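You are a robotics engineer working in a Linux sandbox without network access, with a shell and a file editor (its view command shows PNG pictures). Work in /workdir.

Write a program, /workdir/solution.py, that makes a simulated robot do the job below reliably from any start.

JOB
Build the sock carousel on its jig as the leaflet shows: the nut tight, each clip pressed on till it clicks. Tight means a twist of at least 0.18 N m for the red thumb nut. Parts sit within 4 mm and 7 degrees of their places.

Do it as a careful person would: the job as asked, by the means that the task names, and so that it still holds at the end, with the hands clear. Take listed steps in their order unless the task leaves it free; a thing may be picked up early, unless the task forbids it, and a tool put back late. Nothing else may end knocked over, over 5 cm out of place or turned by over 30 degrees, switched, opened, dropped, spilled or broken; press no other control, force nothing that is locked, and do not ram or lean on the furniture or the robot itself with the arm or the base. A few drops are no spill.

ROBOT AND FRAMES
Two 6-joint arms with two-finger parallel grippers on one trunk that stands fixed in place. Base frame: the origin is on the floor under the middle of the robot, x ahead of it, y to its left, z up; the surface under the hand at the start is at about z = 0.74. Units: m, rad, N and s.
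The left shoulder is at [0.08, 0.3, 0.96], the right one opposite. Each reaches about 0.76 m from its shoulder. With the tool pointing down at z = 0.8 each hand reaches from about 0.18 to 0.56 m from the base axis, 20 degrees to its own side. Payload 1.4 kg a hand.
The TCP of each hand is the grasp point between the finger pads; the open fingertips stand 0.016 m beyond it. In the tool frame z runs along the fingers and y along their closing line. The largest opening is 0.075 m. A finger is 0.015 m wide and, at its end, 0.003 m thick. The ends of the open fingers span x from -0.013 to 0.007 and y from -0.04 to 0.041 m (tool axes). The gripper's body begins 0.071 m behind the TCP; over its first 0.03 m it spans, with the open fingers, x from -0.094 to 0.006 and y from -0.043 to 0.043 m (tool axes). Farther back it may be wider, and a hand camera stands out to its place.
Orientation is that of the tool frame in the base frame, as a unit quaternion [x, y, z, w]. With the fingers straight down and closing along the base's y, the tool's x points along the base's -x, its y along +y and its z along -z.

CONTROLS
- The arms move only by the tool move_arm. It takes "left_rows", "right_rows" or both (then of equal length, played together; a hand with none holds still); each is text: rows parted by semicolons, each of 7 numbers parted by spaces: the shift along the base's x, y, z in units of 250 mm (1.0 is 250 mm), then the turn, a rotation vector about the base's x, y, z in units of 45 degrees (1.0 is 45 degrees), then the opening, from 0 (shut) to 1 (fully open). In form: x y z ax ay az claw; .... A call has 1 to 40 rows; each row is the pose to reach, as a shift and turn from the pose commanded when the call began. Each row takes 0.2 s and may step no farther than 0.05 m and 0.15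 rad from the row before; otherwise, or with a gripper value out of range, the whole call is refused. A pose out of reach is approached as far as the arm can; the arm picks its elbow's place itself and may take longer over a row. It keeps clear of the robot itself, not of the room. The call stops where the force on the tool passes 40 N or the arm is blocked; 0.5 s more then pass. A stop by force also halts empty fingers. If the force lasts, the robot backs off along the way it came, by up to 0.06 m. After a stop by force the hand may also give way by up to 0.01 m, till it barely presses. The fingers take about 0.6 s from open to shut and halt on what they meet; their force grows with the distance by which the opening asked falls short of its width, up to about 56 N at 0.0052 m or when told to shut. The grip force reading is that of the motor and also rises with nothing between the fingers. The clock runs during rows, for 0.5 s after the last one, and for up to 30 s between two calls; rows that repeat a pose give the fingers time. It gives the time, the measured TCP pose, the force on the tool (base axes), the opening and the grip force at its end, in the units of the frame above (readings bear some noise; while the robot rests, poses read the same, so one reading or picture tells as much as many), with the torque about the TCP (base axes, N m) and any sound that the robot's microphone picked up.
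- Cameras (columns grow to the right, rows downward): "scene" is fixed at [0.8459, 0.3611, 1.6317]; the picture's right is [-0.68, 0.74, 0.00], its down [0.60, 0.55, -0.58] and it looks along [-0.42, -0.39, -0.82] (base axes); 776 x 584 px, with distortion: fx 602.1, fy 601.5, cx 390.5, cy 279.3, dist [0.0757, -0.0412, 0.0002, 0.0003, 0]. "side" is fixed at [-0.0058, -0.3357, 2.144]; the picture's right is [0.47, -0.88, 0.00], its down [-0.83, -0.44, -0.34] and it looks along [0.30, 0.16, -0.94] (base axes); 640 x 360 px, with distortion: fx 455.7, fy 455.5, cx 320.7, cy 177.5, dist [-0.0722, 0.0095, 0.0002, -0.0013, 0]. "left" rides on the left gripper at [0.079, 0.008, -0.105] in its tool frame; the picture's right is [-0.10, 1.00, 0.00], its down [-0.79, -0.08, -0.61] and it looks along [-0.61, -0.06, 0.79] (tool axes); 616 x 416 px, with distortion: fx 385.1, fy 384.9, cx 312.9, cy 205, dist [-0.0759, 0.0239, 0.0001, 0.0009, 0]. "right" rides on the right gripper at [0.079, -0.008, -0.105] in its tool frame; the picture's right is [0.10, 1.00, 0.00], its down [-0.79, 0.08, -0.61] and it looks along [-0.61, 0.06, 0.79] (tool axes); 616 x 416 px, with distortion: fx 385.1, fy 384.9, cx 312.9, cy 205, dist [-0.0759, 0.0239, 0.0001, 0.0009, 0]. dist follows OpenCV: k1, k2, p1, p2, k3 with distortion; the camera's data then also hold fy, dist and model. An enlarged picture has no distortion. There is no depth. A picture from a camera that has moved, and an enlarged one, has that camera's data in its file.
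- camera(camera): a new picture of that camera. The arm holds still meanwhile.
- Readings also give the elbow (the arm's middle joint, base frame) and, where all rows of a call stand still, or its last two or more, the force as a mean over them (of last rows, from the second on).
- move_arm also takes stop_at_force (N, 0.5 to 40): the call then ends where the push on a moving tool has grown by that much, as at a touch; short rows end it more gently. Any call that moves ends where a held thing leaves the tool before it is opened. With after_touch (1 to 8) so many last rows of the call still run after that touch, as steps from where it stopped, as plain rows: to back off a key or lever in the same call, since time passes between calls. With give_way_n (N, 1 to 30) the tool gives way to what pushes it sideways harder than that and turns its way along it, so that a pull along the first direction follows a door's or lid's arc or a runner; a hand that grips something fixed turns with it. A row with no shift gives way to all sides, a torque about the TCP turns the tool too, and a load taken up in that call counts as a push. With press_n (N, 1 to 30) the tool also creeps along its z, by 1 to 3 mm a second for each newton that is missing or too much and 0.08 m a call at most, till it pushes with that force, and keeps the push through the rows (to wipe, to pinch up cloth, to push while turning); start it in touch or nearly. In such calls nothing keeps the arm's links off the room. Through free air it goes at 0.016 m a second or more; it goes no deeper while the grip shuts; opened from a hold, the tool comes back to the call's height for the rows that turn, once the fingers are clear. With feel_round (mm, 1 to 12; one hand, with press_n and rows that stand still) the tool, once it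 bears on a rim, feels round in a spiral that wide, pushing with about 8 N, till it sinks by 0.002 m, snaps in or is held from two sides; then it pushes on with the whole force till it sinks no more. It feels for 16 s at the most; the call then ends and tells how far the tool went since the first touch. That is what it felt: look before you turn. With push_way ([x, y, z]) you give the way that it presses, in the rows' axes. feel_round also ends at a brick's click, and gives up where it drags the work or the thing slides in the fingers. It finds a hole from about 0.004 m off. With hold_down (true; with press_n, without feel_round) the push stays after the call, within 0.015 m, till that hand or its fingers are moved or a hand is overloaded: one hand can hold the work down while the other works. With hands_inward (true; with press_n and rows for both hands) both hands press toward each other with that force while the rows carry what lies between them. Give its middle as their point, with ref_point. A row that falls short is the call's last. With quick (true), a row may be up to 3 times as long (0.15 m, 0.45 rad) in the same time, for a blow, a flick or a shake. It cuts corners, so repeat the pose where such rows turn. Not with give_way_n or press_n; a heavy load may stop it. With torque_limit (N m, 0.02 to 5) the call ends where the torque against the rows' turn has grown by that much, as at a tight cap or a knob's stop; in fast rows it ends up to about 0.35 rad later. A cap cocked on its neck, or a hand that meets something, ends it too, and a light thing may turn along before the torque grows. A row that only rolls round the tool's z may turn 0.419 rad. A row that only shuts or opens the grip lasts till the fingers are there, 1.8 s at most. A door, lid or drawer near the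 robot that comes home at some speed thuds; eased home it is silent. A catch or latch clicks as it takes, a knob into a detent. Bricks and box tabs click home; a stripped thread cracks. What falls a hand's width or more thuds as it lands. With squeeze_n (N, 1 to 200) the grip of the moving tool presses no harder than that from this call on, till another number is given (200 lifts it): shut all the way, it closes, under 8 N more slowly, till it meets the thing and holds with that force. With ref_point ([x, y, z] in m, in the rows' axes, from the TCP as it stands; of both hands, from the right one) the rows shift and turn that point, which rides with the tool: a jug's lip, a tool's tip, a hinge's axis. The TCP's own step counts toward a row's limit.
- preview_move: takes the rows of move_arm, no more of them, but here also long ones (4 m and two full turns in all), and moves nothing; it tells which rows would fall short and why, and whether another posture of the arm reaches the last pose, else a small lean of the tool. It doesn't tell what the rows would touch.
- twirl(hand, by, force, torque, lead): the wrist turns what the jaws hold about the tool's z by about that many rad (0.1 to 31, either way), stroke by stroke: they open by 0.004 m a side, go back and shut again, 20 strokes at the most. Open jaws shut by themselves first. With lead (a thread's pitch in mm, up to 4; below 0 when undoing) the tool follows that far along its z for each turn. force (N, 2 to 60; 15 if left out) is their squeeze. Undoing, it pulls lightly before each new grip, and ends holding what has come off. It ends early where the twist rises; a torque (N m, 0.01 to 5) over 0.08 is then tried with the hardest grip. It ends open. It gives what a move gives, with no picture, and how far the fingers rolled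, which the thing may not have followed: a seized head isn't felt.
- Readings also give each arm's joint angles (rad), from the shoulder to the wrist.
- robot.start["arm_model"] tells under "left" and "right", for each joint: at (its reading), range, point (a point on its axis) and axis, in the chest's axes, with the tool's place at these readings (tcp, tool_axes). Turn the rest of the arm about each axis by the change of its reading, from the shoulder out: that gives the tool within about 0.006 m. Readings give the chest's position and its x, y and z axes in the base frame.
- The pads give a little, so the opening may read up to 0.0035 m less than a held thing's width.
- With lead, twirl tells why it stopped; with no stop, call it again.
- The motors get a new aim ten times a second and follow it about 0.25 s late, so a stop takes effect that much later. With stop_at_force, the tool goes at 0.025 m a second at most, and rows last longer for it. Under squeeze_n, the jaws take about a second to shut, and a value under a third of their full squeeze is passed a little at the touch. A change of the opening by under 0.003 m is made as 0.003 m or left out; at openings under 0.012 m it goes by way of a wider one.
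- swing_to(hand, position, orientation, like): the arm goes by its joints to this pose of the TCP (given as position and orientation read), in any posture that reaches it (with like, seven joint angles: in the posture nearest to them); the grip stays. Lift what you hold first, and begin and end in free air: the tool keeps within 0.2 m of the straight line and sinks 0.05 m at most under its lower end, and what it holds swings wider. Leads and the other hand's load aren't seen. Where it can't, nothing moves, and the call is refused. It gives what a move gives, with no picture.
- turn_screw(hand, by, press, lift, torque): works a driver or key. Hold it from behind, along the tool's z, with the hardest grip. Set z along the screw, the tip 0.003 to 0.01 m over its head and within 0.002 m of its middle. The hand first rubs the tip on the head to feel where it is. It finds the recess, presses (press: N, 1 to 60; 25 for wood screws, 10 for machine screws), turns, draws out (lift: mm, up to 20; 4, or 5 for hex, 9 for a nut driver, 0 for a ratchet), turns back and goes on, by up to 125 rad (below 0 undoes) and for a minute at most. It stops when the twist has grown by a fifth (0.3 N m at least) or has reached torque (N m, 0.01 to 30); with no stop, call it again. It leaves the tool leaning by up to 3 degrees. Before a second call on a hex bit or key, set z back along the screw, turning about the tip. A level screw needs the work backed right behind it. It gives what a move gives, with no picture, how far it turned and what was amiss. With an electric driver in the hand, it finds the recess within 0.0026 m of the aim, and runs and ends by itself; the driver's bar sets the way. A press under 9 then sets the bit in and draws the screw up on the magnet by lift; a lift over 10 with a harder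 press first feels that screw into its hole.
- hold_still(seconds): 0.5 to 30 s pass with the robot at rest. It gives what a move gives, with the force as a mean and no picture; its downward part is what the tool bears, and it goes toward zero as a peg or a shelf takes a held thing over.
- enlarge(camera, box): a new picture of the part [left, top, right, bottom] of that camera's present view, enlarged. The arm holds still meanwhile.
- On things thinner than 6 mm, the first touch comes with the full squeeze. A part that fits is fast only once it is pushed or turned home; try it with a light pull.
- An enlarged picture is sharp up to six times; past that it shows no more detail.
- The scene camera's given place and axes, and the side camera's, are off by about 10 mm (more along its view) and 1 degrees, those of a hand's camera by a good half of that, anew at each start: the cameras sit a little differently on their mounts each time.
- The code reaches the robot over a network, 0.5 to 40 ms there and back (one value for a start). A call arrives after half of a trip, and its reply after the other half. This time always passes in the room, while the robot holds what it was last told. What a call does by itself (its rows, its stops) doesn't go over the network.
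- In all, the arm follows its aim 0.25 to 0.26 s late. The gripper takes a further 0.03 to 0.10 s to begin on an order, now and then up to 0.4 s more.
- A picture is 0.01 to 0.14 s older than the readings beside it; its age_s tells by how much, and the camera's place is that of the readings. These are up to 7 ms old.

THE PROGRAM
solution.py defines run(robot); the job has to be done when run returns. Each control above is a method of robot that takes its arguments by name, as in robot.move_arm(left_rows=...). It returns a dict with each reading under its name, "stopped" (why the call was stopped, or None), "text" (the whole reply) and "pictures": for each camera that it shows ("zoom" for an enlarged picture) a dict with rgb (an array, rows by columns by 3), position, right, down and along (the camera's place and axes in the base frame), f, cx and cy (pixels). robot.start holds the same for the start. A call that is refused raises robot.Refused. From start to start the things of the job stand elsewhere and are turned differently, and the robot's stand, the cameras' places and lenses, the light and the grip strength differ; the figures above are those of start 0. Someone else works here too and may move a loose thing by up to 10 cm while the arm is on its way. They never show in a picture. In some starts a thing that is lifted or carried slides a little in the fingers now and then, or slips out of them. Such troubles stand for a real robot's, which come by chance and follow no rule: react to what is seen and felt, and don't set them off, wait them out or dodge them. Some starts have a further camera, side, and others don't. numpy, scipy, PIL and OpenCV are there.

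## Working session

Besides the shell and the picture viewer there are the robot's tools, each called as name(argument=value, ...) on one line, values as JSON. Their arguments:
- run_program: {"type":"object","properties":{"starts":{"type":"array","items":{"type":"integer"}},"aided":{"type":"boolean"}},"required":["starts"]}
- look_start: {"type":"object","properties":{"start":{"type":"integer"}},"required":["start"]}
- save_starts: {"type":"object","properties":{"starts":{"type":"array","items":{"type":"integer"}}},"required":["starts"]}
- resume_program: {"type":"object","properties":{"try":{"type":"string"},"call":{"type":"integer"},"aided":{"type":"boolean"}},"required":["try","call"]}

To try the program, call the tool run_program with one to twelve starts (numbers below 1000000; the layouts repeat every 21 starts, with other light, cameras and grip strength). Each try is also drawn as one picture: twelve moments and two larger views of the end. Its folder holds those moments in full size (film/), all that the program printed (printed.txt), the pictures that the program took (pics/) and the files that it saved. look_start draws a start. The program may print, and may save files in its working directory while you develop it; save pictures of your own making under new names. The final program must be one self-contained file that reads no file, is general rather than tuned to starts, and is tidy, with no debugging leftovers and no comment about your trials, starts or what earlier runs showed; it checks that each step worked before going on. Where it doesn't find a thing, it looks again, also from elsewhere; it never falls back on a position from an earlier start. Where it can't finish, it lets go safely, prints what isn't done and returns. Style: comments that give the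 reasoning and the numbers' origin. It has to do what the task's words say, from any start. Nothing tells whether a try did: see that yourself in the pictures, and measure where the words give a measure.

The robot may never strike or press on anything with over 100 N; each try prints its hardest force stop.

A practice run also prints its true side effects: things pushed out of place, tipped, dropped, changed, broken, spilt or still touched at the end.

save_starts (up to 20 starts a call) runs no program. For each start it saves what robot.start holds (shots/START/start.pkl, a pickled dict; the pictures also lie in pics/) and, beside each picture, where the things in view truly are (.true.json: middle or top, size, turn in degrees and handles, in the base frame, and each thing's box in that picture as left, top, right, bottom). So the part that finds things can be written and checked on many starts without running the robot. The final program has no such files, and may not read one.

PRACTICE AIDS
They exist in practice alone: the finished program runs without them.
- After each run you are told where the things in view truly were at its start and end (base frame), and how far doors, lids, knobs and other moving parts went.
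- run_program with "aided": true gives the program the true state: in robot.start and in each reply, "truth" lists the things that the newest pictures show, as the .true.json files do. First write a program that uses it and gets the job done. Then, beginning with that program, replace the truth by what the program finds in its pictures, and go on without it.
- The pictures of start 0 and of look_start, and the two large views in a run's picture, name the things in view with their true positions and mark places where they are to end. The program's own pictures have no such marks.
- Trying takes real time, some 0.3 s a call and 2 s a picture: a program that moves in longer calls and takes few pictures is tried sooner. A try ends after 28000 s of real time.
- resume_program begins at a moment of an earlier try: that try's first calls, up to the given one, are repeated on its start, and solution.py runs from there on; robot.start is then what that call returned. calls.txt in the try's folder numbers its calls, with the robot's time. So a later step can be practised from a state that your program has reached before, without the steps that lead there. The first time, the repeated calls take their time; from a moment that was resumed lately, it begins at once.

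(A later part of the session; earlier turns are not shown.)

```bash
cd /workdir; ls runs | tail -30; for s in 21 23 24 27 28 31; do echo == $s; grep -n "TROUBLE" runs/027_start$s/trace.txt | head -14; done
```

```text
025_start12
025_start14
025_start15
025_start16
025_start2
025_start4
025_start5
025_start6
025_start7
025_start9
026_start1
026_start13
026_start14
026_start15
026_start18
026_start3
026_start4
026_start6
027_start21
027_start22
027_start23
027_start24
027_start25
027_start26
027_start27
027_start28
027_start29
027_start30
027_start31
027_start32
== 21
68:153 TROUBLE the arm doesn't go on
== 23
425:765 TROUBLE a blue clip doesn't click
450:801 TROUBLE a blue clip doesn't click
477:837 TROUBLE a blue clip doesn't click
527:902 TROUBLE the blue clip doesn't go on
554:941 TROUBLE a blue clip doesn't click
576:974 TROUBLE a blue clip doesn't click
600:1008 TROUBLE a blue clip doesn't click
674:1112 TROUBLE the blue clip doesn't go on
797:1295 TROUBLE a blue clip doesn't click
821:1331 TROUBLE a blue clip doesn't click
848:1372 TROUBLE a blue clip doesn't click
877:1414 TROUBLE a blue clip doesn't click
902:1451 TROUBLE a blue clip doesn't click
926:1486 TROUBLE a blue clip doesn't click
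== 24
61:158 TROUBLE the fingers didn't close on the arm
92:205 TROUBLE no arm can be reached
96:208 TROUBLE no arm can be reached
102:219 TROUBLE the fingers didn't close on the arm
109:225 TROUBLE no arm can be reached
115:235 TROUBLE the fingers didn't close on the arm
119:238 TROUBLE no arm can be reached
123:242 TROUBLE no arm can be reached
127:246 TROUBLE no arm can be reached
131:249 TROUBLE no arm can be reached
135:252 TROUBLE no arm can be reached
== 27
134:306 TROUBLE the nut doesn't take hold
208:482 TROUBLE a thumb nut couldn't be fetched
220:501 TROUBLE no thumb nut can be reached
233:524 TROUBLE no thumb nut can be reached
246:541 TROUBLE no thumb nut can be reached
256:554 TROUBLE no thumb nut can be reached
259:556 TROUBLE no thumb nut can be reached
263:560 TROUBLE no thumb nut can be reached
279:587 TROUBLE no thumb nut can be reached
290:602 TROUBLE no thumb nut can be reached
== 28
94:166 TROUBLE the arm doesn't go on
156:242 TROUBLE the arm doesn't go on
265:419 TROUBLE the thumb nut slipped out of the fingers
273:434 TROUBLE the fingers didn't close on the thumb nut
279:443 TROUBLE the fingers didn't close on the thumb nut
299:477 TROUBLE the fingers didn't close on the thumb nut
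310:493 TROUBLE the fingers didn't close on the thumb nut
316:501 TROUBLE the fingers didn't close on the thumb nut
329:528 TROUBLE the right arm can't reach a pose
361:592 TROUBLE the nut doesn't go on
389:653 TROUBLE the nut doesn't go on
407:697 TROUBLE the nut doesn't take hold
== 31
101:227 TROUBLE the nut doesn't take hold
137:292 TROUBLE the fingers didn't close on the thumb nut
151:315 TROUBLE the fingers didn't close on the thumb nut
175:353 TROUBLE the fingers didn't close on the thumb nut
199:396 TROUBLE the fingers didn't close on the thumb nut
205:407 TROUBLE the fingers didn't close on the thumb nut
247:491 TROUBLE the fingers didn't close on the thumb nut
256:504 TROUBLE the fingers didn't close on the thumb nut
408:770 TROUBLE the yellow clip doesn't go on
459:835 TROUBLE the yellow clip doesn't go on
496:885 TROUBLE a yellow clip doesn't click
520:921 TROUBLE a yellow clip doesn't click
545:958 TROUBLE a yellow clip doesn't click
605:1032 TROUBLE a yellow clip doesn't click
```

```bash
cd /workdir && for s in 22 26; do echo == $s; awk '/step thumb nut/{p=1} /step yellow/{p=0} p' runs/027_start$s/trace.txt | cut -c1-170 | head -70; done
```

```text
== 22
248 step thumb nut sim 378 wall 702 cpu 57
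248 plan thumb nut True 0.0 left [0. 0. 0.] [ 0.   0.5 22. ] 0.044 [171.9 631.4 747.9] [398.6 327.9 853. ]
250 seen [0, 0, 1, 5, 5]
251 pin [64.] 1.0 0.993 [173.1 630.7 748.4] -0.027
254 take [-0.5  1.  -0.1 -0.2  0.3 -2.4] 0.026 59.9 [ 0.8 -0.7  0.3]
259 held 0.65 0.65 [-1.6  0.1 -0.5  0.2 -0.2  0.2] 26.3 0.0
259 target 0.22 240 [ 4.1 -0.3 -1. ] [0.1 0.1]
265 held 0.68 0.68 [-0.1  0.1  0.2 -0.3 -0.2  0.1] 26.3 0.0
265 target 0.32 216 [ 4.  -0.6  0.5] [0.1 0.1]
265 start [-0.6  1.4  0. ] [ 4.1 -0.3 -1.6] [ -0.5   0.2  -1.1  -0.5   0.2 160.5] [ 0.8  1.1 -0.2]
271 stroke 0.6 -199 [-0.5  2.  -0.8 -0.6  0.5 -0. ] [ 1.8 -0.2  0.4] [ 4. -6.  5.] 26.3
276 stroke 1.1 -199 [-1.2  2.1  0.   0.3  0.7 -0. ] [1.  1.  3.1] [ 4. -6.  4.] 25.5
282 stroke 1.7 -199 [-1.1  1.7 -0.2  0.1  0.2 -0. ] [ 2.4 -0.7  0.9] [ 0. -1.  6.] 26.9
288 stroke 2.2 -199 [ 0.7  0.8  0.1  0.1  0.9 -0. ] [4.5 0.5 0.8] [9. 5. 8.] 25.2
294 stroke 2.8 -199 [ 0.3  0.4  0.6  0.1  0.4 -0. ] [ 0.9 -0.7  1.6] [-4. -9.  2.] 26.6
300 stroke 3.3 -199 [-0.3  1.4  0.3 -0.1  0.3 -0. ] [ 0.9 -1.2  2.5] [ 3. -6.  5.] 26.3
306 stroke 3.9 -199 [-1.   2.5 -0.3  0.3  0.6 -0. ] [ 2.1 -0.7  3.2] [10. -7.  7.] 25.5
312 stroke 4.4 -199 [-0.6  1.8  1.   0.1  1.3 -0. ] [-4.1  0.2 -0.3] [-3.  0.  1.] 26.6
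318 stroke 5.0 -199 [-0.9  1.5 -0.2  0.4  0.6 -0. ] [0.1 0.8 1.7] [-3. -6.  7.] 25.2
324 stroke 5.5 -198 [-0.7  1.1 -0.1 -0.2  0.2 -0. ] [ 1.2 -0.6  2.1] [  4. -12.   8.] 26.6
329   ! stopped in row 7 (left hand): the torque grew by the amount asked; the commanded pose is now the measured one None
329 stroke 6.1 -42 [-1.9 -2.1  0.4 -0.6  0.5  0. ] [ 1.  -0.3  0.6] [ 1. -4. -3.] 26.3
330 twist -45 [ 5. -9. 22.] 26.3 
331 twist -49 [  5. -18.  21.] 26.3 
332 twist -52 [ 1. -7. 23.] 26.3 
333 twist -56 [  4. -15.  27.] 26.3 
334 twist -59 [  5. -14.  38.] 26.3 
335 twist -63 [-5. -2. 31.] 26.3 
336 twist -66 [ 0. -3. 36.] 26.3 
341 target 0.76 139 [ 0.9  0.2 -0.1] [0.1 0.1]
341 arm 0.429 0.9 [-0.1 -0.9 -0.1]
343 target 0.77 155 [ 0.1  0.1 -0. ] [0.1 0.1]
343 arm 0.372 0.883 [-0.6 -0.7  0.4]
345 target 0.8 144 [ 0.4 -2.5 -1. ] [0.1 0.1]
345 arm 0.344 0.924 [-0.3 -1.3  1.6]
347 target 0.72 168 [-0.6 -1.4  0.1] [0.1 0.2]
347 arm 0.305 0.883 [-1.  -1.9 -0. ]
349 target 0.79 155 [ 0.  -0.2 -0. ] [0.1 0.2]
349 arm 0.598 0.883 [-0.4 -2.   1.1]
== 26
219 step thumb nut sim 343 wall 593 cpu 26
219 plan thumb nut True 0.0 left [0. 0. 0.] [ 0.4 -0.4 22. ] 0.044 [337.3 339.7 748.2] [415.6  49.5 853. ]
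221 seen [0, 0, 1, 5, 5]
222 pin [63.] 1.0 0.997 [337.3 340.3 748.6] 0.15
226 take [ 0.2 -1.4  0.3 -0.8 -1.1 -0.2] 0.026 54.0 [0.2 0.7 1.5]
231 held 0.66 0.66 [ 0.1  0.1  0.4  0.2 -0.3 -0.4] 25.1 0.0
231 target 0.29 221 [ 1.6 -1.3 -0.6] [0.1 0.1]
237 held 0.73 0.73 [-0.   0.1  0.2 -0.   0.3 -0.3] 25.1 0.0
237 target 0.31 198 [ 2.2 -2.6  0.7] [0.1 0.1]
237 start [-0.8  2.   0. ] [ 1.6 -1.3 -1.9] [ -0.8  -0.4  -0.8  -0.3   0.5 160.8] [ 3.5 -3.7  3.9]
243 stroke 0.6 -200 [-1.4  0.1 -1.1 -0.1  0.2 -0. ] [-3.1  3.4 -0.1] [-2. -8.  7.] 26.7
249 stroke 1.1 -199 [ 0.2  0.8  0.2  0.3  1.2 -0. ] [ 0.6 -1.   2. ] [-6.  2.  7.] 26.1
255 stroke 1.7 -199 [-0.3  0.6  0.4  0.6  0.6 -0. ] [ 4.9 -1.7  2. ] [-1.  7.  1.] 25.1
261 stroke 2.2 -199 [-0.6  1.6  2.2  0.5  0.7 -0. ] [-3.6  2.8  0.1] [-3. -2.  5.] 26.7
267 stroke 2.8 -199 [-0.6  0.   1.9  0.2  0.7 -0. ] [ 4.  -3.9  1.8] [ 0. -3.  9.] 26.1
273 stroke 3.3 -199 [-0.   2.2  1.3 -0.   0.5 -0. ] [-1.1  0.4  1.4] [  4. -11.   7.] 25.7
279 stroke 3.9 -199 [-0.7  0.1  0.1  0.5  0.2 -0. ] [ 3.7 -2.7  2.5] [0. 1. 5.] 26.7
285 stroke 4.4 -199 [-0.9 -0.  -0.3  0.4  0.6 -0. ] [-0.2 -0.4  1.4] [-8. -2.  5.] 25.1
291 stroke 5.0 -199 [ 0.2  0.1 -0.3  0.6  0.9 -0. ] [-1.6  0.4  1.3] [-1. -3.  4.] 26.7
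297 stroke 5.5 -199 [ 0.3  1.   0.3  0.   0.7 -0. ] [ 3.4 -2.3  1.9] [ 0. -3.  5.] 26.4
302   ! stopped in row 11 (left hand): the torque grew by the amount asked; the commanded pose is now the measured one None
302 stroke 6.1 -69 [-1.  -0.3  0.8  0.1  0.4  0. ] [ 3.3 -1.6 -0.1] [-4. -3.  0.] 25.1
303 twist -72 [ -5. -11.  15.] 25.1 
304 twist -76 [ -5. -10.  25.] 25.1 
305 twist -79 [-8. -9. 25.] 25.1 
306 twist -83 [-18. -13.  27.] 25.1 
307 twist -86 [-8. -9. 28.] 25.1 
308 twist -90 [-12. -10.  28.] 25.1 
309 twist -93 [-13.   3.  37.] 25.1 
310 twist -97 [-24.  -3.  42.] 25.1 
314 target 0.71 184 [-0.   0.2 -0.2] [0.1 0.2]
314 arm 0.429 0.95 [-0.9 -1.5  0.2]
314 arm 0.415 0.836 [-0.3 -1.8 -1.9]
314 arm 0.516 0.653 [-0.9  0.1 -3. ]
316 target 0.81 190 [ 0.2  0.4 -0. ] [0.1 0.1]
316 arm 0.536 0.863 [-1.4 -2.3 -1.4]
318 target 0.76 190 [ 0.1  0.2 -0.1] [0.1 0.2]
318 arm 0.435 0.889 [-1.1 -1.1 -2.5]
```

```bash
cd /workdir && for s in 27 28 31; do echo == $s; awk '/step thumb nut/{p=1} /step yellow/{p=0} p' runs/027_start$s/trace.txt | cut -c1-150 | head -22; done; ls runs/027_start27 runs/027_start28 | grep state | tr '\n' ' '
```

```text
== 27
245 step thumb nut sim 385 wall 682 cpu 28
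245 plan thumb nut False 0.635 left [0. 0. 0.] [-0.2  0.4 22. ] 0.044 [476.6 468.8 748.3] [300. -40. 740.]
248 seen [0, 0, 1, 4, 2]
249 pin [65.] 1.0 0.983 [477.6 469.  749.5] 0.118
253 take [ 1.3  0.2  0.6 -1.4 -4.1 -5.3] 0.025 54.5 [-0.4  0.4 -0.2]
257 held 0.5 0.5 [ 0.6  0.3  0.2 -1.   2.8  0.2] 25.0 0.0
260 set [ 0.3 -2.1 -0.3  0.1 -0.1 -0.3] -3.5 [-0.3  0.2  2.6]
262 plan thumb nut True 0.635 right [0. 0. 0.] [ 0.3  0.4 22. ] 0.044 [300. -40. 748.] [464.4   1.5 853. ]
267 seen [0, 0, 1, 4, 2]
268 pin [67.] 1.0 0.998 [301.6 -39.5 748.7] 0.112
272 take [-0.7 -0.6 -0.9 -5.6  2.  -2.5] 0.027 54.0 [1.9 1.2 0. ]
277 held 0.64 0.64 [-0.5  0.  -0.2 -0.4 -0.4  0.1] 26.7 0.0
277 target 0.23 205 [ 0.8  0.2 -0.4] [0.1 0.1]
283 held 0.71 0.71 [-0.   0.   0.  -0.1  0.1 -0.1] 26.7 0.0
283 target 0.34 211 [2.9 1.6 0.2] [0.1 0.1]
283 start [-0.1  1.8  0. ] [ 0.8  0.2 -1.8] [  3.    0.9   4.4   0.9  -0.9 -47.5] [-4.6 -5.7 -1.7]
288 stroke 0.1 -48 [ 4.1  1.3  7.7  1.1 -1.6 -0. ] [-7.7 -6.4  1.2] [ 8. -7.  6.] 26.7
294 stroke 0.3 -48 [ 3.9  0.7  7.7  1.  -1.6 -0. ] [-5.7 -3.9  2.5] [ 1. 25.  6.] 26.5
299 stroke 0.4 -49 [ 7.   4.5 11.8  2.  -2.6 -0. ] [-14.9 -14.    1.7] [ 83. -32.   9.] 26.2
306 TROUBLE the nut doesn't take hold
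306 step thumb nut sim 469 wall 872 cpu 30
311 seen [0, 0, 0, 4, 2]
== 28
409 step thumb nut sim 544 wall 1067 cpu 43
409 plan thumb nut False 0.0 left [0. 0. 0.] [-0.1  0.5 22. ] 0.044 [501.7 345.1 748. ] [ 300. -120.  740.]
412 seen [0, 0, 1, 5, 5]
413 pin [64.] 1.0 0.983 [500.7 344.5 747.9] -0.187
417 take [ 0.2  1.   0.6 -0.1 -1.2  2.4] 0.027 53.6 [-1.2 -0.1  1.4]
419   ! stopped in row 10 (left hand): the held thing left the tool; the commanded pose is now the measured one thud
419 TROUBLE the thumb nut slipped out of the fingers
419 step thumb nut sim 560 wall 1095 cpu 45
423 seen [0, 0, 0, 5, 5]
425 seen [0, 0, 1, 5, 5]
425 plan thumb nut False 0.003 left [0. 0. 0.] [ 0.4 -0.4 22. ] 0.044 [491.5 229.9 747.8] [ 300. -120.  740.]
427 seen [0, 0, 1, 5, 5]
428 pin [15.] 1.0 0.9 [491.9 226.4 746. ] -0.131
432 take [ 0.8 -1.2  1.3 -2.7 -6.3 -1.1] 0.015 54.4 [0.8 0.1 0. ]
434 TROUBLE the fingers didn't close on the thumb nut
434 step thumb nut sim 576 wall 1125 cpu 47
434 plan thumb nut False 0.0 left [0. 0. 0.] [-0.  -0.5 22. ] 0.044 [491.9 226.4 746. ] [340. 120. 740.]
436 seen [0, 0, 1, 5, 5]
437 pin [17.] 1.0 0.921 [481.9 227.7 748. ] -0.291
441 take [ 2.5  0.   1.2 -1.2 -6.9  2. ] 0.01 54.4 [0.9 0.1 0.4]
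443 TROUBLE the fingers didn't close on the thumb nut
443 step thumb nut sim 584 wall 1141 cpu 48
== 31
201 step thumb nut sim 317 wall 536 cpu 30
201 plan thumb nut True 0.174 left [0. 0. 0.] [-0.3 -0.4 22. ] 0.044 [273.8 174.3 747.7] [414.4   0.3 853. ]
204 seen [0, 0, 1, 5, 5]
205 pin [70.] 1.0 0.994 [274.9 173.8 748.7] -0.346
208 take [-0.7  1.1  0.   1.4  4.1  7. ] 0.025 60.0 [0.1 0.3 1. ]
214 held 0.61 0.61 [-0.8  0.2 -0.3 -0.1  0.1 -0.5] 25.2 0.0
214 target 0.28 231 [-0.4 -2.4 -1.5] [0.1 0.1]
220 held 0.76 0.76 [-0.1  0.   0.1  0.   0.  -0.3] 25.2 0.0
220 target 0.25 217 [-0.3 -1.2  0. ] [0.1 0.1]
220 start [-1.3 -2.   0. ] [-0.4 -2.4 -1.7] [ -0.7  -1.   -0.6   0.2  -0.3 -91.4] [-7.   5.   0.9]
227 TROUBLE the nut doesn't take hold
227 step thumb nut sim 351 wall 612 cpu 31
229 seen [0, 0, 1, 5, 5]
229 plan thumb nut False 0.78 left [-6.  0. 16.] [-0.3  0.5 21. ] 0.046 [409.1 -27.8 828.2] [260. 120. 740.]
232 seen [0, 0, 1, 5, 5]
233 pin [25.] 1.0 0.884 [426.2 -31.4 828.7] 3.468
233 plan thumb nut True 0.075 right [0. 0. 0.] [ 0.3 -0.4 22. ] 0.044 [426.2 -31.4 828.7] [414.4   0.3 853. ]
236 seen [0, 0, 1, 5, 5]
237 pin [17.] 1.0 0.992 [415.  -31.1 829.2] -8.055
237 plan thumb nut False 0.177 right [-18.   0.   0.] [ 0.  -2.6 23.2] 0.044 [415.  -31.1 829.2] [ 460. -560.  740.]
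240 seen [0, 0, 0, 5, 5]
242 seen [0, 0, 0, 5, 5]
state0.pkl state109.pkl state130.pkl state148.pkl state213.pkl state245.pkl state306.pkl state482.pkl state501.pkl state524.pkl state541.pkl state554.pkl state556.pkl state560.pkl state587.pkl state89.pkl state0.pkl state166.pkl state242.pkl state273.pkl state295.pkl state330.pkl state350.pkl state388.pkl state409.pkl state419.pkl state434.pkl state443.pkl state477.pkl state493.pkl state501.pkl state528.pkl state592.pkl state653.pkl 
```

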